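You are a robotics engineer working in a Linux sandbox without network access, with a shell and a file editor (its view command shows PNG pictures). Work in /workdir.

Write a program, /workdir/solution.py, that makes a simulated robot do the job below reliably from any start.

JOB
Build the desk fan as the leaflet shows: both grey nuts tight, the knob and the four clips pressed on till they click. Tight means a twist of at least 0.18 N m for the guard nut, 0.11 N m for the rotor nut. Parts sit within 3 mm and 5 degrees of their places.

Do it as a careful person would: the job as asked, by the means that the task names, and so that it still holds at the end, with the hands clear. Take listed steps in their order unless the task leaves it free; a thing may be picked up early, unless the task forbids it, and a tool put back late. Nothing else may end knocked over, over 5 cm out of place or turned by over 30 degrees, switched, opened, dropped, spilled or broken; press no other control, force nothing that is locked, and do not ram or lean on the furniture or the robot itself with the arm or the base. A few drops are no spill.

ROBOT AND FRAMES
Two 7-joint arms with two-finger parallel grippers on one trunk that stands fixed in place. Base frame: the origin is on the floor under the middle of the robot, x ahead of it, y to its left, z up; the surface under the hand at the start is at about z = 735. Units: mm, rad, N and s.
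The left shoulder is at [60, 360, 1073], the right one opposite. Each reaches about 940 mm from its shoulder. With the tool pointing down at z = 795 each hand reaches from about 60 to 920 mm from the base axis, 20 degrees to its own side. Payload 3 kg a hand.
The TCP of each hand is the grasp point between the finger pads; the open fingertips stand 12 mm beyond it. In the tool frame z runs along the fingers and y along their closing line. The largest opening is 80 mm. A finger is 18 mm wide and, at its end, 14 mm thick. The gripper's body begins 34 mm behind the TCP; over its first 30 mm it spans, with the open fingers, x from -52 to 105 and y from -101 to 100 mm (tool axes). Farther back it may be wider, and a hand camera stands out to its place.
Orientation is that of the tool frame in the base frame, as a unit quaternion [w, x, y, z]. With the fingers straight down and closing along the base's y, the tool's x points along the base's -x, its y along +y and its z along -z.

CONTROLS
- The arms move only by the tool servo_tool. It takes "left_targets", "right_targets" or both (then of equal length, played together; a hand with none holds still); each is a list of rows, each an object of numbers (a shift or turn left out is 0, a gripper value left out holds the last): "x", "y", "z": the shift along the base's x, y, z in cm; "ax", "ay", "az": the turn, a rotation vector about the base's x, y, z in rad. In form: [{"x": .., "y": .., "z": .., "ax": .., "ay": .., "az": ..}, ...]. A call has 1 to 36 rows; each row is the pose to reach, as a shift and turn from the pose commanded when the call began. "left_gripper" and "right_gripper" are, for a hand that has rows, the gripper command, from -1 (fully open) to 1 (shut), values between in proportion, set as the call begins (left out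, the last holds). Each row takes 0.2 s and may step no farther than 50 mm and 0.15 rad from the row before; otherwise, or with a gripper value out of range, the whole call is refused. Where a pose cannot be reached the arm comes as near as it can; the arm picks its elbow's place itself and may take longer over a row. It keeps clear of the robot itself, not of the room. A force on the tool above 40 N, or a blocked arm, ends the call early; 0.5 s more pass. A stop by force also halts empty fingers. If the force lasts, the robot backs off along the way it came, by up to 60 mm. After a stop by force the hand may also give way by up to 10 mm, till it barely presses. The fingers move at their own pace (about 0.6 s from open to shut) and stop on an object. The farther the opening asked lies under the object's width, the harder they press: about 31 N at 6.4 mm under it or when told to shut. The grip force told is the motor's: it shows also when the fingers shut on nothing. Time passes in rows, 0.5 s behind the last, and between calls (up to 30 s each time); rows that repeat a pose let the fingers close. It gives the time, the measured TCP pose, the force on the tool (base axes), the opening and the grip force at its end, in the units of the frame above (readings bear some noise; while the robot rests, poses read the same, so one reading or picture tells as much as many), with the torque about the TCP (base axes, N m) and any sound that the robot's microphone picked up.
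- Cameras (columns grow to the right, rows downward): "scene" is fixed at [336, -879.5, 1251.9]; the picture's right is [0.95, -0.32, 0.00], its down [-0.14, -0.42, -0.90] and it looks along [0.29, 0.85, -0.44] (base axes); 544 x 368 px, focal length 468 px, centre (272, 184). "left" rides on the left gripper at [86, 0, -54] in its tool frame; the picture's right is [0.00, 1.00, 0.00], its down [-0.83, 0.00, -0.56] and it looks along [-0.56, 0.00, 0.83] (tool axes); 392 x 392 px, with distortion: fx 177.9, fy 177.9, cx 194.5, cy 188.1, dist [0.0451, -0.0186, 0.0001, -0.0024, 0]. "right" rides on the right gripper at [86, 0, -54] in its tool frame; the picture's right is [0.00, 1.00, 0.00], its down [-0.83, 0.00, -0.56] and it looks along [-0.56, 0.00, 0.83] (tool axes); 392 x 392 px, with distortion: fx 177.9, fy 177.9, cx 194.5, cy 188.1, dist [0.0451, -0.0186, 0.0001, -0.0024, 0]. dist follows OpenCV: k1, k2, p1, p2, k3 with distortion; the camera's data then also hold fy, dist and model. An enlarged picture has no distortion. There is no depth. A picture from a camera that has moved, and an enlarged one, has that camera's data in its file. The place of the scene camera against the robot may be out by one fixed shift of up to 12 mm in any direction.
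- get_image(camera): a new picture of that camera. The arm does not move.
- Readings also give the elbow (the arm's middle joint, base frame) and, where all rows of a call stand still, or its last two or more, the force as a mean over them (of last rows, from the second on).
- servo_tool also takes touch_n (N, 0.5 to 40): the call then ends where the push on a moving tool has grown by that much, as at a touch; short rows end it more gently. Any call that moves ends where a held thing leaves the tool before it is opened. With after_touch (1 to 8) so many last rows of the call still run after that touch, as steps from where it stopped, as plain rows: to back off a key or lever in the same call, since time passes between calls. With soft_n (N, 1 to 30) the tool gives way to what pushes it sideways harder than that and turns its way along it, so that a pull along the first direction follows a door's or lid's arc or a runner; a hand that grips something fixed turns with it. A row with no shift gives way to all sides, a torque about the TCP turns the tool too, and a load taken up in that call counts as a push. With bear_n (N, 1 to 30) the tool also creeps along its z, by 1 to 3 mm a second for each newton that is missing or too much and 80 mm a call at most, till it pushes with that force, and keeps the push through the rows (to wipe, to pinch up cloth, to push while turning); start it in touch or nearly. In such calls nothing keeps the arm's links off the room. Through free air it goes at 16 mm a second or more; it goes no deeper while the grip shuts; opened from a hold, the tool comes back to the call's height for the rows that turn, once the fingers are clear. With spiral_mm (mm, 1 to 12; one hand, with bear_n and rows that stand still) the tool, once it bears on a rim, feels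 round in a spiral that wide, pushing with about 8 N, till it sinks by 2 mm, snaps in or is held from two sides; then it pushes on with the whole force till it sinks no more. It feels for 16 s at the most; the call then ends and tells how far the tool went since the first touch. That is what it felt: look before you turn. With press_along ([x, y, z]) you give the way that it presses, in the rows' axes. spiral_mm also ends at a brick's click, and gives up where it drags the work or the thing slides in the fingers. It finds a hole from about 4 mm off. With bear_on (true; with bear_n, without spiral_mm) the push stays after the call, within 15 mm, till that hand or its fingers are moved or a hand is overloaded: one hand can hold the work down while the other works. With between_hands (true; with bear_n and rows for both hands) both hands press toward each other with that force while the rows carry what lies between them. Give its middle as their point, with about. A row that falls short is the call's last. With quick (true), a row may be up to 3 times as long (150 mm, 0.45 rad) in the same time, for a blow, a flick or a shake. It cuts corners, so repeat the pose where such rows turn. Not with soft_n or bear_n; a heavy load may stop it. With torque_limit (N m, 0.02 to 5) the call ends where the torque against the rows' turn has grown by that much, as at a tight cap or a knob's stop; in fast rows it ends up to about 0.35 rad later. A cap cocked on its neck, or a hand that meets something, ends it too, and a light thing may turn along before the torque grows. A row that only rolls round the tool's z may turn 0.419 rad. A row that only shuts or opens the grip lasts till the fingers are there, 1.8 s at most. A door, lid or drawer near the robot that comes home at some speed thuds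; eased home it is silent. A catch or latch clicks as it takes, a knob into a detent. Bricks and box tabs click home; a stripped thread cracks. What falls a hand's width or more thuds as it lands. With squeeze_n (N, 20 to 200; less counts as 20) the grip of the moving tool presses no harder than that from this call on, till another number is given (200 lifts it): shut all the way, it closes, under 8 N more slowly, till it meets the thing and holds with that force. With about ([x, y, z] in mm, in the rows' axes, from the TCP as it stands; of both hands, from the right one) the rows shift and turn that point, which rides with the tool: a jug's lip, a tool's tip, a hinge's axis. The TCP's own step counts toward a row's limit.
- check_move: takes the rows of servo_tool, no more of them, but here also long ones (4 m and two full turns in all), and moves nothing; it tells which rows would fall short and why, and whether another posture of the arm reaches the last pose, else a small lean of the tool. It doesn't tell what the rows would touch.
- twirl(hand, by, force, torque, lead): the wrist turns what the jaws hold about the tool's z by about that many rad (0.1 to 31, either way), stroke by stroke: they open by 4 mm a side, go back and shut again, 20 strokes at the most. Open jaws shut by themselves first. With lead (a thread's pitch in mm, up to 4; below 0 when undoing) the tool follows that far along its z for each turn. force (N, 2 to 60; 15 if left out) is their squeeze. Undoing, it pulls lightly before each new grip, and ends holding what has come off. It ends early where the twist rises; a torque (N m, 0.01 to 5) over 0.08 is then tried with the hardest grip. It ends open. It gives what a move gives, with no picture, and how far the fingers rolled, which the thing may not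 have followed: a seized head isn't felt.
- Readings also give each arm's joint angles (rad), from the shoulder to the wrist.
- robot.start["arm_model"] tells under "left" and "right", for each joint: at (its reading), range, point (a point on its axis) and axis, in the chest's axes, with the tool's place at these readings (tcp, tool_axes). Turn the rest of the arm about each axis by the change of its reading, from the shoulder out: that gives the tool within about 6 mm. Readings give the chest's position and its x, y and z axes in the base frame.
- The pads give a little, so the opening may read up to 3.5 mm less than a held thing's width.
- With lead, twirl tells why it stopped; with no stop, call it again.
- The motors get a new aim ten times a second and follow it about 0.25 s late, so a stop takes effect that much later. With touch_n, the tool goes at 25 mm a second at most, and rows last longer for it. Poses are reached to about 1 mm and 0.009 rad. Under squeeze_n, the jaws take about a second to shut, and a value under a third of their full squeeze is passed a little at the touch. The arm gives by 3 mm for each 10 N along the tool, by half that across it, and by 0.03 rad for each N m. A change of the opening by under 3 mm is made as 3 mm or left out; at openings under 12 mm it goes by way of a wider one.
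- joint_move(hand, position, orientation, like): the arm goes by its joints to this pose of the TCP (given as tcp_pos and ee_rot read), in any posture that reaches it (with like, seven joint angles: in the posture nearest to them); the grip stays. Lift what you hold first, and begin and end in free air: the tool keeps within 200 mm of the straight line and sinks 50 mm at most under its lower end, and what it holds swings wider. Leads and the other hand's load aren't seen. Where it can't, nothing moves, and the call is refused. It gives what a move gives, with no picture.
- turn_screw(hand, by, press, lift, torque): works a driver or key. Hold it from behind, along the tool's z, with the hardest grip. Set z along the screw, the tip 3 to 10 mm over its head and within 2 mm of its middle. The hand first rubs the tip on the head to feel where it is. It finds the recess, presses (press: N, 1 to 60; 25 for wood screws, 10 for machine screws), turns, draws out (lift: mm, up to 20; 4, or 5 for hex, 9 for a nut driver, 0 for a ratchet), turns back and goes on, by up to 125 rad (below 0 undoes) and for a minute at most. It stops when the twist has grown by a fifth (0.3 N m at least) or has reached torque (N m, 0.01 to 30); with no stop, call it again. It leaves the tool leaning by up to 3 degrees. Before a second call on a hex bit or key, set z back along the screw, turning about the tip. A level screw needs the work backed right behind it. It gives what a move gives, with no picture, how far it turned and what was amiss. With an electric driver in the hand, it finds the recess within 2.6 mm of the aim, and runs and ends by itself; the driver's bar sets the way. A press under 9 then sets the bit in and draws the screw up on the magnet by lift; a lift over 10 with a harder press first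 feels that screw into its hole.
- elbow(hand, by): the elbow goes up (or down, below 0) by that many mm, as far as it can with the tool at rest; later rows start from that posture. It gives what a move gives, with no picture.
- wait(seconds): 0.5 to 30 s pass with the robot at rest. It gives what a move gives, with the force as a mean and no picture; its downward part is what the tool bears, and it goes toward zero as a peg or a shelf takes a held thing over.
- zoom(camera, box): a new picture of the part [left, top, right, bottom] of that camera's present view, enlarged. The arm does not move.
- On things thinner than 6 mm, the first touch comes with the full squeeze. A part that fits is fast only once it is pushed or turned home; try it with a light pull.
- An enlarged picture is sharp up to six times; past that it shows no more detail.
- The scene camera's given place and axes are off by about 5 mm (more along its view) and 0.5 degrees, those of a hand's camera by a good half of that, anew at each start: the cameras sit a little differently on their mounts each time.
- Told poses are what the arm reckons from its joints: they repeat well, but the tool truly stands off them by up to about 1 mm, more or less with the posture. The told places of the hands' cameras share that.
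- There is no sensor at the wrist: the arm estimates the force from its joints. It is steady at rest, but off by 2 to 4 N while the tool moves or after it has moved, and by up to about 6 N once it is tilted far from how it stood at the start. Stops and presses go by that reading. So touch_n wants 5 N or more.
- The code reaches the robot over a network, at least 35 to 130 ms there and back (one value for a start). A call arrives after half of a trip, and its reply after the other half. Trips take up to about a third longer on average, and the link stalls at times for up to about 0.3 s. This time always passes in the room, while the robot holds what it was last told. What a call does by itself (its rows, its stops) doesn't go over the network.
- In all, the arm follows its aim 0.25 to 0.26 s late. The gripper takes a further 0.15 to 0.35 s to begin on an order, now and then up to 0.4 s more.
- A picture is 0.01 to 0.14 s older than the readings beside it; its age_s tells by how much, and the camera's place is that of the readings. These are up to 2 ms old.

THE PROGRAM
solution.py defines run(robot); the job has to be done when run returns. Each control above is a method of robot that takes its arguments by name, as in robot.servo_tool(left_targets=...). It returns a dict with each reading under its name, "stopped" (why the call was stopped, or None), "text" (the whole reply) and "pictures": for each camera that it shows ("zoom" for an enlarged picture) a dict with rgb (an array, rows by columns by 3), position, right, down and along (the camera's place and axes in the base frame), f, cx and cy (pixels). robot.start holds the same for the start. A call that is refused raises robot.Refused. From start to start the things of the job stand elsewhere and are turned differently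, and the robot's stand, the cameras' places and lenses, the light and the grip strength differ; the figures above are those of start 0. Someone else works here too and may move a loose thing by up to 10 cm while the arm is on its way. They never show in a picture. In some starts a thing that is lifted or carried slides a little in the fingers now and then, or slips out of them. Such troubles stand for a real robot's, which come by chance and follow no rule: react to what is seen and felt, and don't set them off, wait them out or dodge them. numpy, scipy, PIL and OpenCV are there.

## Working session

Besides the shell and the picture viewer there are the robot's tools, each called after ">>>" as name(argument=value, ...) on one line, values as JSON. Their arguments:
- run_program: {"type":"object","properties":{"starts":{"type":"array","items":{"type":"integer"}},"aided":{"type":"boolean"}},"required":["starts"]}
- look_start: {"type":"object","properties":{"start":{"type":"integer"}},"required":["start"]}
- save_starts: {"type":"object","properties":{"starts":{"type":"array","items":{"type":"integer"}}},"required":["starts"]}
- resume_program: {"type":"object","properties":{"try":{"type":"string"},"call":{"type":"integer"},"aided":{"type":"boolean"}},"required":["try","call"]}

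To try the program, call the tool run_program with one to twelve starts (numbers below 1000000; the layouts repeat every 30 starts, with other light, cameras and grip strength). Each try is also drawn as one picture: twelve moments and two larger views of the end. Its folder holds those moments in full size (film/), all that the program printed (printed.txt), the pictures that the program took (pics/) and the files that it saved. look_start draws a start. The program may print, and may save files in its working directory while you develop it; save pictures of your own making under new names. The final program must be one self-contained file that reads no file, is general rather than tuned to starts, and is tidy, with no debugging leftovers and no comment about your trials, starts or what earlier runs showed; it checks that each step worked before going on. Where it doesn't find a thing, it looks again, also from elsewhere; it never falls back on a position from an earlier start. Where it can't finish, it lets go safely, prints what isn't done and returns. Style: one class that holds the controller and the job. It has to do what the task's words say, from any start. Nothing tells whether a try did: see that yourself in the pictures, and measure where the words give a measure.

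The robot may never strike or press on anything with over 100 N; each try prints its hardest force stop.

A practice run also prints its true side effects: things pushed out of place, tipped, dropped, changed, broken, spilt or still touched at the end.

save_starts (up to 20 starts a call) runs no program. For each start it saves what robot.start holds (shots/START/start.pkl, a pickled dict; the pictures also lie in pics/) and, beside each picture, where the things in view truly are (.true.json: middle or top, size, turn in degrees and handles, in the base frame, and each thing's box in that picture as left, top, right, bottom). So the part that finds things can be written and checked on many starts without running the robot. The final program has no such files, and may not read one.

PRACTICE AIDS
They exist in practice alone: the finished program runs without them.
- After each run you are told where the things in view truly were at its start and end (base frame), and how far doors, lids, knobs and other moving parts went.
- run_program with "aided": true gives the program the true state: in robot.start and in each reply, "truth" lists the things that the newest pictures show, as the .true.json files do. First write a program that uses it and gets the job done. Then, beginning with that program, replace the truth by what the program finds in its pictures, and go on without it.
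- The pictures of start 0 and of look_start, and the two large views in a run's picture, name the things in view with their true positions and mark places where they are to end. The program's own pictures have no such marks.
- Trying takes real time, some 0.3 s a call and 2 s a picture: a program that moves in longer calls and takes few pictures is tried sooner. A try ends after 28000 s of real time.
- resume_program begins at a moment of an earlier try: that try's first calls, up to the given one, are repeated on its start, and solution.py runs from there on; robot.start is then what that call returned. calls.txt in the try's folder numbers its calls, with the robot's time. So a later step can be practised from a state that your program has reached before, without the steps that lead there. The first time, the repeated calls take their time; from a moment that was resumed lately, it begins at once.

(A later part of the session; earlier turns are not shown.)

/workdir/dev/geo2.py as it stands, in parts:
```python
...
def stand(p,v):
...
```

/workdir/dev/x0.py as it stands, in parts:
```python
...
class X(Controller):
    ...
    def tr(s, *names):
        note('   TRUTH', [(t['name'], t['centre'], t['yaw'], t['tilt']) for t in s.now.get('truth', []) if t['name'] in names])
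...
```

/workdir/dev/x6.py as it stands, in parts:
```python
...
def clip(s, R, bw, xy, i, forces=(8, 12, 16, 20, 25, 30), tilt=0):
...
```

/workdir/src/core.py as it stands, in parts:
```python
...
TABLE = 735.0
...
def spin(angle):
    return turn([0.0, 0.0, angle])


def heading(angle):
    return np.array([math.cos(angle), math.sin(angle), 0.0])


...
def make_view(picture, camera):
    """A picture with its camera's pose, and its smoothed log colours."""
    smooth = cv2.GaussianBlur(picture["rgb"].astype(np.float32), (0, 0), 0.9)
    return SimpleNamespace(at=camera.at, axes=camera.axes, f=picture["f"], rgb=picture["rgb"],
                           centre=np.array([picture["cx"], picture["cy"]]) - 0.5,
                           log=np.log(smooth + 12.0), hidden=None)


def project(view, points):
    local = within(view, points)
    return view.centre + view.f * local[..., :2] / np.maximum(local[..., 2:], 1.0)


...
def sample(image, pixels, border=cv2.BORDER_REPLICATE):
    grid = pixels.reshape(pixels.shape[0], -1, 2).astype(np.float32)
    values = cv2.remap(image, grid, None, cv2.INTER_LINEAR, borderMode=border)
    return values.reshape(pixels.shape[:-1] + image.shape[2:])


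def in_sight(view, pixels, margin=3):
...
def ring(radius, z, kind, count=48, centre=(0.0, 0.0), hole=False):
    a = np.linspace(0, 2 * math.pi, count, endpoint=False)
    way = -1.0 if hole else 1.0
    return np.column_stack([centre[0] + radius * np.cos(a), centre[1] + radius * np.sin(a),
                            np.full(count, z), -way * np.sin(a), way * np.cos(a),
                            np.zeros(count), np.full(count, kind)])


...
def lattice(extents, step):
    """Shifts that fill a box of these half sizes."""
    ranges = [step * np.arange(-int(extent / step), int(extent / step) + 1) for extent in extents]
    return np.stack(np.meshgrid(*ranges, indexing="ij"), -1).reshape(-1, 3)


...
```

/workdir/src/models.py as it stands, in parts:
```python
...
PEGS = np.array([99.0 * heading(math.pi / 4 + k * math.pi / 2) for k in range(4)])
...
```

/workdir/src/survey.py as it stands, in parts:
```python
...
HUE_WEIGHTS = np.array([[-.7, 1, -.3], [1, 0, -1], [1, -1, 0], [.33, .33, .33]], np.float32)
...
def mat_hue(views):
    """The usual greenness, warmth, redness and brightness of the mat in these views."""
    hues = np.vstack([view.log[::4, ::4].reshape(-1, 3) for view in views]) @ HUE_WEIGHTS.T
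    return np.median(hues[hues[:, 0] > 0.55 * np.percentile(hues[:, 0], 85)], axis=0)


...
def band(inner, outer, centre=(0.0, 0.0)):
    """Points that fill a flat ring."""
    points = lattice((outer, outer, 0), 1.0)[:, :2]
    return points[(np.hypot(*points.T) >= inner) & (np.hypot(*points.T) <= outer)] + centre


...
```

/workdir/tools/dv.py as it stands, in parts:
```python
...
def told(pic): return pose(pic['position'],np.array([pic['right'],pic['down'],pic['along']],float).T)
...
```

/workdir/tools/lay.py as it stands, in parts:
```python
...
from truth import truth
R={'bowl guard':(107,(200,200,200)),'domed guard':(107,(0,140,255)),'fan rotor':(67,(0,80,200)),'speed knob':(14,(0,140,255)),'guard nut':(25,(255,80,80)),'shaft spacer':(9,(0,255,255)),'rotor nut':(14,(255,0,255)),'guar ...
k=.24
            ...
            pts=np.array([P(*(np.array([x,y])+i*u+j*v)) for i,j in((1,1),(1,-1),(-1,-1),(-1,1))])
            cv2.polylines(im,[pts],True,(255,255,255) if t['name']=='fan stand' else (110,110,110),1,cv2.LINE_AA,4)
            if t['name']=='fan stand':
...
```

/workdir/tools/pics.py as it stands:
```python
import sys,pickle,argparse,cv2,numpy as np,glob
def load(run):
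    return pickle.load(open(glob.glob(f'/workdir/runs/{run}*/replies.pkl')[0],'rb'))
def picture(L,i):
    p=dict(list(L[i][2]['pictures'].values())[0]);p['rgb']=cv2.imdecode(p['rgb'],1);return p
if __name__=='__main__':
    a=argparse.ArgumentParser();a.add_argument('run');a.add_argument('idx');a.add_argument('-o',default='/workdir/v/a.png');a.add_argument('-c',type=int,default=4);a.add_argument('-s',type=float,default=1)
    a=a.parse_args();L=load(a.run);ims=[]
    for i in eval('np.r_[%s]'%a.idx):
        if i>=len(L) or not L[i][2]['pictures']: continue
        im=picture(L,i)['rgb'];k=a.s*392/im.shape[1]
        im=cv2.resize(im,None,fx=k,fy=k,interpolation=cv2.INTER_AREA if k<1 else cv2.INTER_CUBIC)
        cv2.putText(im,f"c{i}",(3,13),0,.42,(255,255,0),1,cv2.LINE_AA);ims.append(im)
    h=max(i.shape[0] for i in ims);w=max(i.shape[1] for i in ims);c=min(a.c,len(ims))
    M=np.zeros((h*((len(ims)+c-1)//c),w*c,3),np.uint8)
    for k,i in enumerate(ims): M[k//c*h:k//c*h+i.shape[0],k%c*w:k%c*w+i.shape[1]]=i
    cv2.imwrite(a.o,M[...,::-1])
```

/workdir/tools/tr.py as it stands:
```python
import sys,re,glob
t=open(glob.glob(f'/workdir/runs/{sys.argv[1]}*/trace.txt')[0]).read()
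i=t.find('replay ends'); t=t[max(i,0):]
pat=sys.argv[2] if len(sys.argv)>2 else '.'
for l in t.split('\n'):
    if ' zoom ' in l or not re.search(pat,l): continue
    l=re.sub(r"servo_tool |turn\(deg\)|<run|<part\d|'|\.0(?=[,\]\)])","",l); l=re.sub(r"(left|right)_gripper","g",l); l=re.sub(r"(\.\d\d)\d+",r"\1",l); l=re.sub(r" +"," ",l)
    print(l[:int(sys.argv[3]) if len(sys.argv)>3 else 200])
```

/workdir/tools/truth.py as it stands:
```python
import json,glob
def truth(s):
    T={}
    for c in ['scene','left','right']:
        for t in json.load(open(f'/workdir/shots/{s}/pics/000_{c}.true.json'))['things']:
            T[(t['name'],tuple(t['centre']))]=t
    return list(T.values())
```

View /workdir/shots/25/pics/000_left.png

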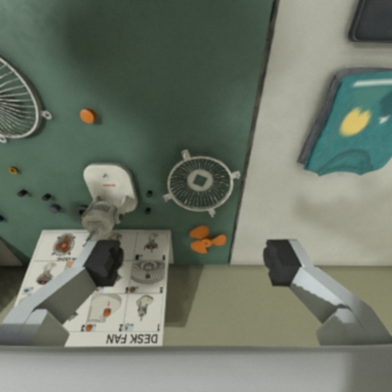

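```bash
cd /workdir; grep -l "OFF" runs/*/trace.txt; python tools/tr.py 029 "twirl|stroke|NUT|TRUTH" 170 | tail -60 | cut -c1-170 | grep -v TRUTH | head -40; grep -h "BOWL bottom\|NUT bottom\|SPACER bottom\|ROTOR bottom\|DOME bottom\|CLIP bottom" runs/02[1-9]*/trace.txt | sort | uniq -c | head -30
```

```text
runs/015_start0/trace.txt
runs/016_start0/trace.txt
runs/017_start0/trace.txt
runs/018_start0/trace.txt
runs/019_start0/trace.txt
runs/020_start0/trace.txt
runs/021_start0/trace.txt
runs/022_start0/trace.txt
runs/023_start0/trace.txt
runs/024_start0/trace.txt
runs/025_start0/trace.txt
runs/026_start0/trace.txt
runs/027_start0/trace.txt
runs/028_start0/trace.txt
runs/029_start0/trace.txt
c267 t=429.2 r n=4 {g: 1.0} stroke | [561.8, -99.3, 922.1] F [-0.6, 1.8, 1.7] M [-0.35, -0.28, 0.55] w 26.6 30.7 | 
 j7 -1.82 z 187.1 NUT 169.39
c270 t=433.0 r n=5 {g: -0.05} stroke | [562.2, -99, 923.2] F [-2.6, 0.2, 1.7] M [-0.22, -0.39, 0.09] w 41.6 0.1 | 
c273 t=437.9 r n=4 {g: 1, bear_n: 6} stroke | [561.4, -99, 921.3] F [-7.2, -0.5, 5.8] M [-0.02, -0.57, 0.16] w 26.6 30.8 | 
 j7 -2.37 z 186.3 NUT 170.77
c275 t=439.3 r n=4 {g: 1, bear_n: 6} stroke | [562.3, -98.8, 921.1] F [-3.9, 0.8, 2.7] M [-0.39, -0.62, 0.35] w 26.6 30.9 | 
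 j7 -2.28 z 186.1 NUT 170.79
c277 t=440.8 r n=4 {g: 1, bear_n: 6} stroke | [563.1, -98.9, 921] F [-1.3, -1.4, 4.2] M [-0.31, -0.5, 0.49] w 26.9 31.1 | 
 j7 -2.18 z 186.0 NUT 170.75
c279 t=442.3 r n=4 {g: 1, bear_n: 6} stroke | [563.3, -99.1, 921] F [-1.7, -1.6, 6.9] M [-0.06, -0.24, 0.55] w 27.2 30.8 | 
 j7 -2.09 z 186.0 NUT 171.01
c281 t=443.7 r n=4 {g: 1, bear_n: 6} stroke | [562.7, -98.9, 921] F [-1, -1, 4.3] M [-0.16, -0.35, 0.38] w 27.2 31.6 | 
 j7 -1.99 z 186.0 NUT 170.93
c283 t=445.2 r n=4 {g: 1, bear_n: 6} stroke | [562.6, -98.8, 921] F [-5, 1.4, 4.5] M [-0.17, -0.48, 0.17] w 26.9 31.3 | 
 j7 -1.89 z 186.0 NUT 170.95
c286 t=448.2 r n=5 {g: -0.05} stroke | [562.4, -98.8, 920.6] F [-3.4, 1.5, 1.1] M [-0.35, -0.6, -0.09] w 41.9 0.0 | 
c289 t=452.5 r n=4 {g: 1, bear_n: 12} stroke | [562.8, -98.7, 921.1] F [-3.7, -1.4, 11.9] M [-0.23, -0.46, 0.25] w 26.9 31.0 | 
 j7 -2.37 z 186.1 NUT 170.8
c291 t=453.9 r n=4 {g: 1, bear_n: 12} stroke | [563.1, -98.9, 921] F [-1.9, -0.6, 10.9] M [-0.29, -0.23, 0.41] w 26.6 31.2 | 
 j7 -2.29 z 186.0 NUT 170.85
c293 t=455.4 r n=4 {g: 1, bear_n: 12} stroke | [563.7, -99.4, 921] F [-0.9, -0.7, 11.9] M [-0.32, -0.45, 0.65] w 26.9 31.5 | 
 j7 -2.19 z 186.0 NUT 170.67
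c295 t=457.0 r n=4 {g: 1, bear_n: 12} stroke | [563.2, -99.4, 921] F [-1.2, -1.1, 12.7] M [-0.22, -0.3, 0.26] w 27.2 31.6 | 
 j7 -2.09 z 186.0 NUT 170.56
c297 t=458.4 r n=4 {g: 1, bear_n: 12} stroke | [563.3, -99.5, 921] F [-2.2, -0.4, 10.1] M [-0.37, -0.5, 0.43] w 27.2 31.4 | 
 j7 -1.99 z 186.0 NUT 170.83
c299 t=459.9 r n=4 {g: 1, bear_n: 12} stroke | [563.2, -99.4, 921.1] F [-4.3, -0.3, 13.2] M [-0.32, -0.39, 0.33] w 26.9 30.8 | 
 j7 -1.90 z 186.1 NUT 170.68
c302 t=462.9 r n=5 {g: -0.05} stroke | [562.1, -98.8, 919.1] F [-2.4, -0.2, 2.8] M [-0.01, -0.46, 0.15] w 41.9 0.1 | 
c305 t=467.0 r n=4 {g: 1, bear_n: 18} stroke | [562.8, -98.9, 921.2] F [-4.8, -1.2, 15.6] M [-0.22, -0.59, 0.04] w 26.9 31.2 | 
 j7 -2.37 z 186.2 NUT 170.61
c307 t=468.6 r n=4 {g: 1, bear_n: 18} stroke | [563.4, -99.2, 920.9] F [-5.6, -2.1, 18.9] M [-0.28, -0.26, 0.4] w 26.6 31.0 | 
 j7 -2.28 z 185.9 NUT 170.8
c309 t=470.2 r n=4 {g: 1, bear_n: 18} stroke | [564.1, -99.5, 921] F [-3.3, -3.1, 16.6] M [-0.16, -0.49, 0.39] w 26.9 31.0 | 
 j7 -2.19 z 186.0 NUT 170.81
c311 t=471.6 r n=4 {g: 1, bear_n: 18} stroke | [564.3, -99.9, 920.9] F [-2.3, -3.9, 16.8] M [-0.06, -0.33, 0.52] w 27.2 31.2 | 
 j7 -2.09 z 185.9 NUT 170.64
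c313 t=473.1 r n=4 {g: 1, bear_n: 18} stroke | [564, -99.9, 920.9] F [-0.5, -3.1, 17.8] M [-0.22, -0.4, 0.4] w 27.2 30.8 | 
 j7 -1.99 z 185.9 NUT 170.63
c315 t=474.5 r n=4 {g: 1, bear_n: 18} stroke | [564.2, -100.1, 920.9] F [-2.7, -1.6, 16.5] M [-0.21, -0.41, 0.2] w 26.9 31.1 | 
      9    BOWL bottom [  0.03   0.24 124.18]
      1    CLIP bottom [ 79.64 -58.43  46.92]
      1    CLIP bottom [ 81.63 -61.33  48.98]
      1    CLIP bottom [ 81.73 -61.33  48.98]
      1    CLIP bottom [ 82.66 -61.04  48.98]
      1    CLIP bottom [ 83.22 -60.99  48.88]
      1    CLIP bottom [ 83.74 -61.73  47.78]
      1    CLIP bottom [ 84.14 -63.03  39.48]
      1    CLIP bottom [ 84.65 -63.1   45.48]
      1    CLIP bottom [-58.61 -78.89  37.91]
      1    CLIP bottom [-58.74 -79.11  40.01]
      1    CLIP bottom [-78.97  59.94  36.17]
      1    CLIP bottom [-79.1   59.38  39.27]
      1    CLIP bottom [-79.15  58.73  39.47]
      1    CLIP bottom [-80.92  63.22  48.64]
      1    CLIP bottom [-81.06  62.5   48.84]
      1    CLIP bottom [-81.06  63.    48.74]
      1    CLIP bottom [-81.2   62.38  48.94]
      1    CLIP bottom [-81.31  63.55  47.74]
      1    CLIP bottom [-81.61  64.85  46.14]
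      1    CLIP bottom [-82.32  64.92  42.04]
      1    DOME bottom [  0.23  -0.36 158.71]
      1    DOME bottom [  0.96  -1.05 158.9 ]
      9    NUT bottom [  0.26  -0.27 135.91]
      1    RNUT bottom [  0.08   0.33 178.72]
      1    RNUT bottom [  0.27  -0.04 178.51]
      2    RNUT bottom [  0.31   0.1  178.89]
      1    RNUT bottom [  0.35   0.1  178.68]
      1    RNUT bottom [ -0.1   -0.19 178.51]
      1    RNUT bottom [ -0.2    0.43 179.09]
```

```bash
cd /workdir; f=$(grep -l "OFF" runs/*/trace.txt | head -1); r=$(basename $(dirname $f)); python tools/tr.py $r "OFF|check|BOWL" 210 | head -30; python - <<'E'
import sys
sys.path.insert(0,'tools')
from pics import load
L=load('029')
for n,k,r in L:
    if n=='twirl': print(k,[l for l in r['text'].split('\n') if not l.startswith(('left','right','chest'))],r['stopped'])
print([ (k,r['text']) for n,k,r in load('028') if 'heard' in r.get('text','')][:1])
E
```

```text
 fit003 check at [483.19 82.97 774.07] moved [ 0.51 0.04 -1.42] [0.79 0.17 0.29] support 0.88
 fit005 check at [561.97 -96.97 926.41] moved [ 0.13 0.2 -0.56] [0.27 0.16 0.07] support 0.66
 fit006 check at [562.61 -96.83 880.07] moved [-0.11 -0.06 -0.14] [ 0.05 0.13 -0.08] support 0.75
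 OFF 0 0 0 is [ 0.15 -0.26 124.02] [-1.5, -1.5, 1.4] 1.9 [([539, -105, 826], -73, 0), ([562, -97, 885], 107, 0)]
 OFF 1 0 0 is [ 1. -0.37 125.18] [-1.1, 1.5, 2.6] 1.9 [([539, -105, 826], -73, 0), ([561, -97, 889], 107, 2)]
 OFF -1 0 0 is [ -0.5 -0.56 123.97] [-1.7, -0.3, -1.3] 1.9 [([539, -105, 826], -73, 0), ([563, -97, 885], 107, 0)]
 OFF 0 1 0 is [ 0.33 1.17 125.5 ] [-1.6, 0.7, 3.2] 1.9 [([539, -105, 826], -73, 0), ([563, -98, 890], 107, 3)]
 OFF 0 -1 0 is [ 0.39 -0.97 124.08] [-1.5, -1.3, 2.3] 1.9 [([539, -105, 826], -73, 0), ([562, -97, 885], 107, 1)]
 OFF 2 0 0 is [ 2.39 -0.41 125.08] [-2.1, 1.5, 3.7] 1.9 [([539, -105, 826], -73, 0), ([560, -98, 889], 107, 2)]
 OFF -2 0 0 is [ -1.76 -0.04 125.26] [-1, -0.8, 4] 1.9 [([539, -105, 826], -73, 0), ([564, -97, 890], 107, 3)]
 OFF 0 2 0 is [ 0.17 1.5 125.8 ] [-2.6, 1.1, 4.4] 1.9 [([539, -105, 826], -73, 0), ([563, -99, 889], 107, 2)]
 OFF 0 -2 0 is [ -0.38 -2.14 125.14] [-1.1, -0.8, 1.2] 1.9 [([539, -105, 826], -73, 0), ([562, -95, 888], 107, 2)]
 OFF 0 0 0.04 is [ 0.65 0.42 126.08] [-1.3, -0.9, 0.9] 1.9 [([539, -105, 826], -73, 0), ([562, -98, 889], 109, 3)]
 OFF 0 0 -0.04 is [ 0.08 -0.47 125.24] [-1, 1.2, 2.1] 1.9 [([539, -105, 826], -73, 0), ([562, -97, 888], 105, 2)]
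 OFF 0 0 0 is [ 0.06 -0.06 124.08] [-1.2, 0.5, 0.6] 1.9 [([539, -105, 826], -73, 0), ([562, -98, 885], 107, 0)]
 BOWL bottom [ 0.03 0.24 124.18]
 fit007 check at [562.47 -97.06 859.98] moved [ 0.03 -0.19 0.56] [-0.4 -0.14 -0.02] support 0.71
{'hand': 'right', 'by': 3, 'force': 20, 'torque': 0.2, 'lead': 1.25} ['t: 222.6', 'fingers rolled: 2.269', 'strokes: 3', 'stopped: the twist at the wrist rose to the torque asked for'] the twist at the wrist rose to the torque asked for
{'hand': 'right', 'by': 3, 'force': 20, 'torque': 0.3, 'lead': 1.25} ['t: 236.3', 'fingers rolled: 0.017', 'strokes: 2', 'stopped: the twist at the wrist rose to the torque asked for'] the twist at the wrist rose to the torque asked for
{'hand': 'right', 'by': 12, 'force': 20, 'torque': 0.08, 'lead': 1.25} ['t: 414.9', 'fingers rolled: 3.962', 'strokes: 3', 'stopped: the twist at the wrist rose to the torque asked for'] the twist at the wrist rose to the torque asked for
[({'right_targets': [{'x': 0.0, 'y': 0.0, 'z': 0.0, 'ax': -4.5314216423257095e-13, 'ay': 8.914398490692809e-13, 'az': -1.0070060737640298e-16}, {'x': 0.0, 'y': 0.0, 'z': 0.0, 'ax': -4.5314216423257095e-13, 'ay': 8.914398490692809e-13, 'az': -1.0070060737640298e-16}, {'x': 0.0, 'y': 0.0, 'z': 0.0, 'ax': -4.5314216423257095e-13, 'ay': 8.914398490692809e-13, 'az': -1.0070060737640298e-16}, {'x': 0.0, 'y': 0.0, 'z': 0.0, 'ax': -4.5314216423257095e-13, 'ay': 8.914398490692809e-13, 'az': -1.0070060737640298e-16}, {'x': 0.0, 'y': 0.0, 'z': 0.0, 'ax': -4.5314216423257095e-13, 'ay': 8.914398490692809e-13, 'az': -1.0070060737640298e-16}, {'x': 0.0, 'y': 0.0, 'z': 0.0, 'ax': -4.5314216423257095e-13, 'ay': 8.914398490692809e-13, 'az': -1.0070060737640298e-16}], 'bear_n': 25, 'press_along': [-0.0, 0.0, -1]}, "t: 493.8\nleft_tcp_pos: [419.3, 429.9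, 1040.0]\nleft_ee_rot: [-0.001, 0.001, 1.0, 0.0]\nleft_force: [-1.6, 1.0, -1.0]\nleft_mean force: [-1.61, 1.03, -1.07]\nleft_moment: [-0.16, -0.21, 0.06]\nleft_width: 56.0\nleft_grasp_force: 0.1\nleft_joint angles: [0.298, -0.588, -0.475, 2.667, -0.298, 1.033, 0.051]\nleft_elbow: [-37.9, 430.1, 1376.9]\nright_tcp_pos: [482.9, -38.7, 912.7]\nright_ee_rot: [0.001, 0.31, 0.951, 0.003]\nright_force: [-4.9, -0.8, 23.1]\nright_mean force: [-5.77, -1.05, 22.33]\nright_moment: [-0.19, -0.39, 0.14]\nright_width: 15.4\nright_grasp_force: 30.8\nright_joint angles: [0.993, 0.195, -0.342, 2.285, 0.108, 0.67, 1.203]\nright_elbow: [157.8, -260.1, 1367.9]\nright joints allow a turn about the tool's z of: [0.873, -5.061]\nchest position: [-0.2, 0.0, 1073.0]\nchest axes: [[1.0, 0.0, 0.0004], [0.0, 1.0, 0.0], [-0.0004, 0.0, 1.0]]\nheard: snap")]
```

```bash
cd /workdir; cat tools/dv.py | head -30; cat > dev/col.py <<'E'
import sys,pickle
sys.path.insert(0,'/workdir/tools')
exec(''.join(open('/workdir/src/'+f).read() for f in('core.py','models.py','survey.py')))
from truth import truth
from dv import told
np.set_printoptions(precision=2,suppress=True,linewidth=200)
D={}
for s in (0,1,2,3,6,9,10,14,16,21,25,27):
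    L=[l for l in pickle.load(open(f'/workdir/runs/006_start{s}/log.pkl','rb')) if l['tag']=='sv2' and l['box'][1]==0]
    for h in('left','right'):
        vs=[make_view(l['pic'],told(l['pic'])) for l in L if l['hand']==h];m=mat_hue(vs)
        D.setdefault('mat',[]).append(m)
        for v in vs:
            H=v.log@HUE_WEIGHTS.T-m
            for t in truth(s):
                r={'speed knob':14,'shaft spacer':9,'guard clip':8,'rotor nut':14,'guard nut':25,'fan rotor':55,'domed guard':20,'suitcase wheel':26}.get(t['name'])
                if not r: continue
                c=np.array([*t['centre'][:2],t['foot_top_z'][1]-4]);p=project(v,c[None])
                if not in_sight(v,p,25)[0]: continue
                px=project(v,c+np.column_stack([band(0,r+3),np.zeros(len(band(0,r+3)))]));x=sample(H.astype(np.float32),px[:,None])[:,0]
                k=np.argsort(x[:,0] if t['name']!='shaft spacer' else -x[:,1])[:int(len(x)*.3)]
                D.setdefault(t['name'],[]).append(np.median(x[k],0))
for n,v in D.items(): print(f'{n:15s}',len(v),'p5',np.percentile(v,5,0),'p25',np.percentile(v,25,0),'med',np.median(v,0),'p95',np.percentile(v,95,0))
E
python dev/col.py
```

```text
import sys,pickle
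sys.path.insert(0,'/workdir/src');sys.path.insert(0,'/workdir/tools')
from core import *
def told(pic): return pose(pic['position'],np.array([pic['right'],pic['down'],pic['along']],float).T)
def ortho(M):
    u,_,v=np.linalg.svd(M);return u@v
def toolpose(l): return pose(l['p'],ortho(told(l['pic']).axes@MOUNT_AXES.T))
def draw(view,items,scale=2,text='',gamma=.7):
    im=cv2.resize(view.rgb,None,fx=scale,fy=scale,interpolation=cv2.INTER_CUBIC)
    im=(255*(im/255.)**gamma).astype(np.uint8)
    for frame,edge,*col in items:
        px,n=edge_pixels(view,frame,edge); ok=in_sight(view,px)
        for p,nn in zip(px[ok],n[ok]):
            q=(p+.5)*scale-.5
            cv2.circle(im,tuple(np.round(q*16).astype(int)),18,col[0] if col else (255,0,0),-1,cv2.LINE_AA,4)
    cv2.putText(im,text,(4,16),0,.55,(255,255,0),1,cv2.LINE_AA)
    return im
def sheet(ims,out,cols=4):
    h=max(i.shape[0] for i in ims);w=max(i.shape[1] for i in ims)
    M=np.zeros((h*((len(ims)+cols-1)//cols),w*cols,3),np.uint8)
    for k,i in enumerate(ims): M[k//cols*h:k//cols*h+i.shape[0],k%cols*w:k%cols*w+i.shape[1]]=i
    cv2.imwrite(out,M[...,::-1])
mat             24 p5 [ 0.14 -0.04 -0.2   4.18] p25 [ 0.15 -0.   -0.18  4.23] med [ 0.17  0.03 -0.16  4.4 ] p95 [ 0.19  0.1  -0.11  4.6 ]
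shaft spacer    31 p5 [-0.14  0.25  0.21 -0.56] p25 [-0.07  1.13  0.4  -0.34] med [-0.06  1.15  0.4  -0.3 ] p95 [-0.04  1.22  0.42  0.19]
fan rotor       12 p5 [-0.33  1.06  0.63  0.02] p25 [-0.32  1.09  0.65  0.09] med [-0.31  1.13  0.66  0.12] p95 [-0.3   1.21  0.67  0.4 ]
speed knob      19 p5 [-0.33  0.99  0.62 -0.33] p25 [-0.32  1.11  0.65 -0.06] med [-0.31  1.16  0.66  0.07] p95 [-0.3   1.32  0.69  0.34]
domed guard     14 p5 [-0.32  1.08  0.64  0.06] p25 [-0.31  1.2   0.66  0.13] med [-0.3   1.21  0.66  0.16] p95 [-0.29  1.22  0.67  0.24]
guard nut       22 p5 [-0.16 -0.01  0.15 -0.32] p25 [-0.15  0.    0.15 -0.21] med [-0.15  0.01  0.15 -0.15] p95 [-0.14  0.05  0.16  0.15]
suitcase wheel  38 p5 [-0.17  0.02  0.16 -0.51] p25 [-0.16  0.02  0.16 -0.48] med [-0.16  0.02  0.17 -0.38] p95 [-0.16  0.03  0.17  0.01]
guard clip      80 p5 [-0.16  0.04  0.15 -0.63] p25 [-0.15  0.05  0.16 -0.49] med [-0.15  0.06  0.17 -0.43] p95 [-0.14  0.1   0.18 -0.12]
rotor nut       22 p5 [-0.16 -0.01  0.15 -0.38] p25 [-0.16  0.    0.15 -0.11] med [-0.15  0.01  0.16 -0.08] p95 [-0.15  0.04  0.16  0.05]
```

```bash
cd /workdir; grep -n "zoom\|clip<" runs/028_start0/trace.txt | grep "clip" | cut -c1-90 | grep -B1 zoom | head -40
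```

```text
482:c305 zoom right look<clip<run
483:c306 zoom right look<clip<run
484:c307 zoom right look<clip<run
485:c308 zoom right look<clip<run
487:c309 t=457.6 servo_tool r n=5  move<clip<run | [573.2, -106.3, 984.9] F [-1.8, 1.0, 1.
488:c310 zoom right look<clip<run
489:c311 t=459.2 servo_tool r n=5  move<clip<run | [642.4, -157.9, 951.2] F [-3.0, 1.9, 3.
490:c312 zoom right look<clip<run
491:c313 zoom right look<inhand<clip
--
500:c318 t=466.7 servo_tool r n=3  move<clip<run | [641.9, -157.4, 993.9] F [-1.8, 1.9, 0.
501:c319 zoom right look<clip<run
518:c330 zoom right look<clip<run
519:c331 zoom right look<clip<run
520:c332 zoom right look<clip<run
521:c333 zoom right look<clip<run
523:c334 t=482.9 servo_tool r n=5  move<clip<run | [551.9, -91.0, 986.0] F [-3.2, 1.3, 1.5
524:c335 zoom right look<clip<run
525:c336 t=484.5 servo_tool r n=5  move<clip<run | [482.3, -40.0, 951.4] F [-2.1, 0.9, 1.7
526:c337 zoom right look<clip<run
527:c338 zoom right look<inhand<clip
535:c342 t=491.8 servo_tool r n=6 {'bear_n': 15, 'press_along': [-0.0, 0.0, -1]} move<clip
537:c343 zoom right look<clip<run
539:c344 t=493.8 servo_tool r n=6 {'bear_n': 25, 'press_along': [-0.0, 0.0, -1]} move<clip
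541:c345 zoom right look<clip<run
--
544:c347 t=497.6 servo_tool r n=3  move<clip<run | [482.4, -39.9, 973.1] F [-2.3, 1.2, -0.
545:c348 zoom right look<clip<run
562:c359 zoom right look<clip<run
563:c360 zoom right look<clip<run
564:c361 zoom right look<clip<run
565:c362 zoom right look<clip<run
567:c363 t=512.9 servo_tool r n=5  move<clip<run | [553.6, -108.8, 985.2] F [-0.7, 2.5, 1.
568:c364 zoom right look<clip<run
569:c365 t=514.5 servo_tool r n=5  move<clip<run | [502.4, -177.7, 951.3] F [-2.6, 2.3, 1.
570:c366 zoom right look<clip<run
571:c367 zoom right look<inhand<clip
579:c371 t=522.1 servo_tool r n=6 {'bear_n': 26, 'press_along': [0.08913045072490328, 0.12
581:c372 zoom right look<clip<run
--
```

```bash
cd /workdir; python tools/pics.py 028 310,312,313,335,337,338,364,366,319,348,305,306 -c 4 -s .9
```

```text
(no output)
```

View /workdir/v/a.png

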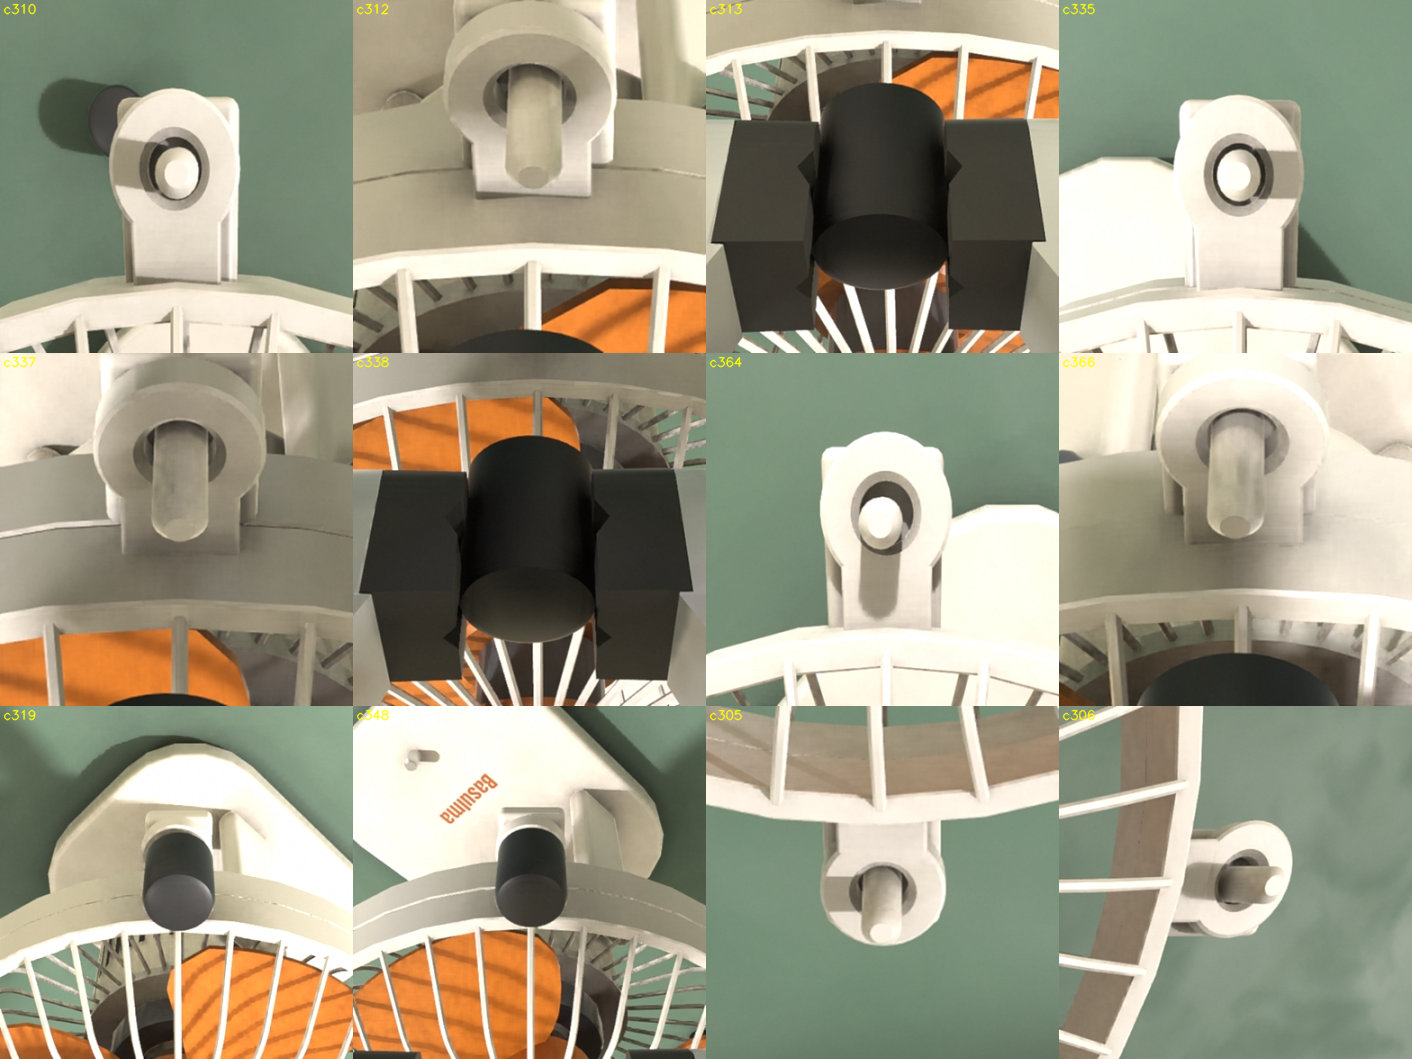

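```bash
cd /workdir; cp -r src src_old; cat > src/survey.py <<'E'
# The table is mapped on a grid of cells; CELLS holds their x and y.
CELL = 2.5
CELLS = np.stack(np.meshgrid(np.arange(150, 1150, CELL), np.arange(-700, 700, CELL), indexing="ij"), -1)
SOLID, ORANGE_TINT, BRASS_TINT, GREY_TINT, BARE = range(5)
HUE_WEIGHTS = np.array([[-.7, 1, -.3], [1, 0, -1], [1, -1, 0], [.33, .33, .33]], np.float32)


def ramp(values, low, high):
    return np.clip((values - low) / (high - low), 0, 1)


def mat_hue(views):
    """The usual greenness, warmth, redness and brightness of the mat in these views."""
    hues = np.vstack([view.log[::4, ::4].reshape(-1, 3) for view in views]) @ HUE_WEIGHTS.T
    return np.median(hues[hues[:, 0] > 0.55 * np.percentile(hues[:, 0], 85)], axis=0)


def tints(view, mat):
    """For each pixel: how far it is not mat, orange, brass and dark grey."""
    green, warm, _, bright = np.moveaxis(view.log @ HUE_WEIGHTS.T - mat.astype(np.float32), -1, 0)
    neutral, yellow = ramp(-green, 0.04, 0.11), ramp(warm, 0.3, 0.55)
    orange = yellow * ramp(-green / np.maximum(warm, 0.3), 0.12, 0.2)
    grey = neutral * ramp(-np.abs(warm), -0.4, -0.25) * ramp(-bright, -0.65, -0.4)
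    solid_share = np.maximum(neutral, ramp(np.abs(warm), 0.3, 0.55))
    return cv2.dilate(np.dstack([solid_share, orange, yellow - orange, grey]), np.ones((3, 3)))


def overhead(views, z):
    """Maps of what all views agree stands at this height over the table."""
    points = np.dstack([CELLS, np.full(CELLS.shape[:2], TABLE + z)])
    bare, colours = np.zeros(CELLS.shape[:2], np.float32), np.zeros((*CELLS.shape[:2], 4), np.float32)
    for view in views:
        pixels = project(view, points)
        tint, seen = sample(view.tints, pixels), in_sight(view, pixels, 1)
        bare = np.maximum(bare, (1 - tint[..., SOLID]) * seen)
        colours = np.maximum(colours, tint * seen[..., None])
    return np.dstack([colours * (1 - bare[..., None]), bare])


def far_edge(views):
    """For each column of cells: the x from which a leaflet or the wall rises."""
    points = np.dstack([CELLS, np.full(CELLS.shape[:2], TABLE)])
    balance = np.zeros(CELLS.shape[:2], np.float32)
    for view in views:
        pixels = project(view, points)
        balance += (sample(view.tints, pixels)[..., SOLID] - 0.55) * in_sight(view, pixels, 1)
    covered = cv2.morphologyEx((balance >= 0).astype(np.uint8), cv2.MORPH_CLOSE, np.ones((5, 5)))
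    covered = cv2.morphologyEx(covered, cv2.MORPH_OPEN, np.ones((41, 41)))
    edge = CELLS[-1, 0, 0] - CELL * np.cumprod(covered[::-1], axis=0).sum(0)
    return cv2.erode(np.where(edge > 700, edge, 1100.0), np.ones((13, 1)))[:, 0]


def mat_cells(level):
    """The cells of the mat that nothing covers."""
    bare = cv2.morphologyEx((level[..., BARE] > 0.5).astype(np.uint8), cv2.MORPH_CLOSE, np.ones((2, 2)))
    labels = cv2.connectedComponents(bare)[1]
    return labels == 1 + np.argmax(np.bincount(labels.ravel(), minlength=2)[1:])


def band(inner, outer, centre=(0.0, 0.0)):
    """Points that fill a flat ring."""
    points = lattice((outer, outer, 0), 1.0)[:, :2]
    return points[(np.hypot(*points.T) >= inner) & (np.hypot(*points.T) <= outer)] + centre


def base_band(inner, outer):
    """Points that lie this far outside the foot of the stand."""
    points = lattice((140, 140, 0), 2.0)[:, :2]
    beyond = np.hypot(*np.maximum(np.abs(points - (25, 0)) - (40, 20), 0).T) - 40
    return points[(beyond >= inner) & (beyond <= outer)]


TABS = np.vstack([band(0, 7, peg[:2]) for peg in PEGS])
# What a thing looks like from above: terms of tint, height and points.
PATTERNS = {
    "stand": [(SOLID, 10, base_band(-12, -4)), (BARE, 10, base_band(6, 13)), (SOLID, 115, band(15, 28))],
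    "fan": [(SOLID, 155, band(82, 86)), (BARE, 155, band(92, 97)), (SOLID, 115, band(15, 28)), (SOLID, 155, TABS)],
    "bowl": [(SOLID, 30, band(82, 86)), (BARE, 30, band(92, 97)), (SOLID, 6, band(25, 33)), (BARE, 6, band(0, 12)),
             (SOLID, 30, TABS)],
    "dome": [(SOLID, 6, band(82, 86)), (BARE, 6, band(92, 97)), (ORANGE_TINT, 44, band(0, 19)), (SOLID, 6, TABS)],
    "rotor": [(ORANGE_TINT, 10, band(10, 18)), (ORANGE_TINT, 10, band(35, 55)), (BARE, 10, band(72, 77))],
    "knob": [(ORANGE_TINT, 6, band(0, 12)), (BARE, 6, band(18, 22))],
    "guard nut": [(GREY_TINT, 6, band(17, 23)), (BARE, 6, band(5, 10)), (BARE, 6, band(29, 33))],
    "spacer": [(BRASS_TINT, 6, band(0, 8)), (BARE, 6, band(13, 17))],
    "rotor nut": [(GREY_TINT, 6, band(7, 13)), (GREY_TINT, 6, band(0, 7)), (BARE, 6, band(18, 22))],
    "clip": [(GREY_TINT, 6, band(0, 7)), (BARE, 6, band(12, 15))],
}
SYMMETRY = {"stand": 2 * math.pi, "fan": math.pi / 2, "bowl": math.pi / 2, "dome": math.pi / 2}


def match(levels, name):
    """For each cell: how well the thing's pattern fits there, and at which yaw."""
    best, best_yaw = np.zeros(CELLS.shape[:2], np.float32), np.zeros(CELLS.shape[:2])
    for yaw in np.arange(0, SYMMETRY.get(name, 0.1), 0.1):
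        score = 1.0
        for tint, z, points in PATTERNS[name]:
            points = points @ spin(yaw)[:2, :2].T / CELL
            half = int(np.abs(points).max()) + 1.5
            kernel = np.histogram2d(*points.T, bins=int(2 * half), range=[[-half, half]] * 2)[0] / len(points)
            score = score * cv2.filter2D(levels(z)[..., tint], -1, kernel, borderType=cv2.BORDER_CONSTANT)
        best_yaw[score > best] = yaw
        best = np.maximum(best, score)
    return best, best_yaw


def cell_distances(point):
    return np.linalg.norm(CELLS - point[:2], axis=2)


def best_cell(scores):
    return np.unravel_index(np.argmax(scores), scores.shape)
E
cat > dev/sv0.py <<'E'
import sys,pickle,time,functools
sys.path.insert(0,'/workdir/tools')
exec(''.join(open('/workdir/src/'+f).read() for f in('core.py','models.py','survey.py')))
from truth import truth
from dv import told
N={'stand':'fan stand','bowl':'bowl guard','dome':'domed guard','rotor':'fan rotor','knob':'speed knob','guard nut':'guard nut','spacer':'shaft spacer','rotor nut':'rotor nut','clip':'guard clip'}
ims=[]
for s in (0,1,2,3,6,9,10,14,16,21,25,27):
    L=[l for l in pickle.load(open(f'/workdir/runs/006_start{s}/log.pkl','rb')) if l['tag']=='sv2' and l['box'][1]==0]
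    t0=time.time();views=[]
    for h in('left','right'):
        vs=[make_view(l['pic'],told(l['pic'])) for l in L if l['hand']==h];m=mat_hue(vs)
        for v in vs: v.tints=tints(v,m)
        views+=vs
    lv=functools.lru_cache(None)(lambda z:overhead(views,z))
    T=truth(s);out=f'{s}: ';marks=[]
    for n in N:
        sc,yw=match(lv,n);tr=[]
        for t in T:
            if t['name']==N[n]:
                c=np.array(t['centre'][:2])
                if n=='stand': c=c-25*heading(math.radians(t['yaw']-90))[:2]
                d=np.linalg.norm(CELLS-c,axis=2);i=np.unravel_index(np.argmax(sc*(d<15)),d.shape);tr.append('%.2f'%(sc[i]));sc[d<(110 if n in('stand','bowl','dome','rotor') else 28)]=0
        out+=f"{n[:7]} {' '.join(tr)}/{sc.max():.2f} "
        if n in('clip','rotor nut','guard nut','spacer','knob') and sc.max()>.4: out+=str(CELLS[best_cell(sc)].astype(int)).replace(' ',',')+' '
    print(out.replace('0.','.'),'%.1fs'%(time.time()-t0))
    o=lv(6);im=(255*np.dstack([o[...,BRASS_TINT]+o[...,ORANGE_TINT],.4*mat_cells(o)+o[...,BRASS_TINT]+.3*o[...,ORANGE_TINT],o[...,GREY_TINT]+.3*o[...,SOLID]]).clip(0,1)).astype(np.uint8)
    e=far_edge(views);im[np.clip(((e-150)/CELL).astype(int),0,399),np.arange(len(e))]=255
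    ims.append(im[::-1,::-1,::-1][15:,40:])
cv2.imwrite('/workdir/v/a.png',np.vstack([np.hstack(ims[i:i+3]) for i in range(0,12,3)]))
E
python dev/sv0.py
```

```text
0: stand .97/.45 bowl .66/.09 dome .86/.18 rotor .59/.04 knob .89/.59 [677,110] guard n .97/.30 spacer .97/.17 rotor n .97/.54 [,560,-520] clip .99 .99 .99 .89/.77 [,712,-600]  3.6s
1: stand 1.00/.50 bowl .85/.13 dome .82/.19 rotor .54/.31 knob .96/.56 [782,207] guard n .90/.54 [,630,-395] spacer .95/.16 rotor n .98/.61 [,642,-190] clip .12 .31 .91 .98/.82 [,707,-495]  3.5s
2: stand 1.00/.44 bowl .40/.13 dome .80/.20 rotor .57/.04 knob .75/.54 [850,257] guard n .94/.30 spacer 1.00/.21 rotor n .89/.53 [,547,-517] clip .96 .30 .93 .89/.79 [,705,-547]  3.7s
3: stand .99/.44 bowl .63/.11 dome .76/.22 rotor .54/.48 knob .87/.70 [,752,-527] guard n .98/.61 [,635,-350] spacer .97/.08 rotor n .95/.66 [607,147] clip .74 .98 .74 .91/.77 [,710,-445]  3.6s
6: stand .99/.39 bowl .35/.14 dome .48/.21 rotor .46/.30 knob .90/.56 [887,290] guard n .98/.50 [,635,-402] spacer .95/.13 rotor n .84/.52 [,640,-417] clip .61 .95 .39 .94/.81 [,707,-497]  3.5s
9: stand .99/.52 bowl .18/.14 dome .74/.27 rotor .42/.48 knob .91/.90 [,757,-477] guard n .92/.61 [,637,-300] spacer .97/.16 rotor n .98/.65 [,512,-510] clip .55 .98 .97 .72/.94 [720,182]  3.5s
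10: stand 1.00/.54 bowl -.00/.11 dome .86/.20 rotor .55/.05 knob .72/.55 [872,185] guard n .98/.33 spacer .95/.28 rotor n .99/.57 [,627,-242] clip .98 .98 .94 .96/.82 [440,,35]  3.6s
14: stand 1.00/.50 bowl .62/.11 dome .83/.14 rotor .34/.08 knob .98/.56 [855,192] guard n .92/.40 spacer .94/.21 rotor n .87/.57 [,692,-462] clip .26 .95 .93 .99/.98 [712,,52]  3.6s
16: stand .99/.50 bowl .64/.15 dome .63/.26 rotor .49/.48 knob .86/.89 [,752,-482] guard n .77/.74 [,630,-300] spacer .83/.08 rotor n .81/.61 [,507,-515] clip .96 1.00 .46 .84/.75 [712,-90]  3.6s
21: stand 1.00/.38 bowl .01/.13 dome .84/.20 rotor .52/.05 knob .84/.60 [845,180] guard n .96/.30 spacer 1.00/.27 rotor n 1.00/.66 [477,105] clip .99 .98 .98 .97/.79 [,705,-597]  3.6s
25: stand .99/.41 bowl .84/.11 dome .71/.15 rotor .19/.24 knob .85/.53 [912,305] guard n .89/.44 [,687,-397] spacer .99/.21 rotor n .99/.53 [,685,-380] clip .97 .97 .93 .84/.81 [,760,-495]  3.6s
27: stand .98/.48 bowl .77/.13 dome .85/.19 rotor .47/.31 knob .90/.54 [922,250] guard n .92/.47 [,642,-402] spacer .84/.11 rotor n .79/.55 [,647,-420] clip .67 .92 .99 .97/.77 [,717,-417]  3.6s
```

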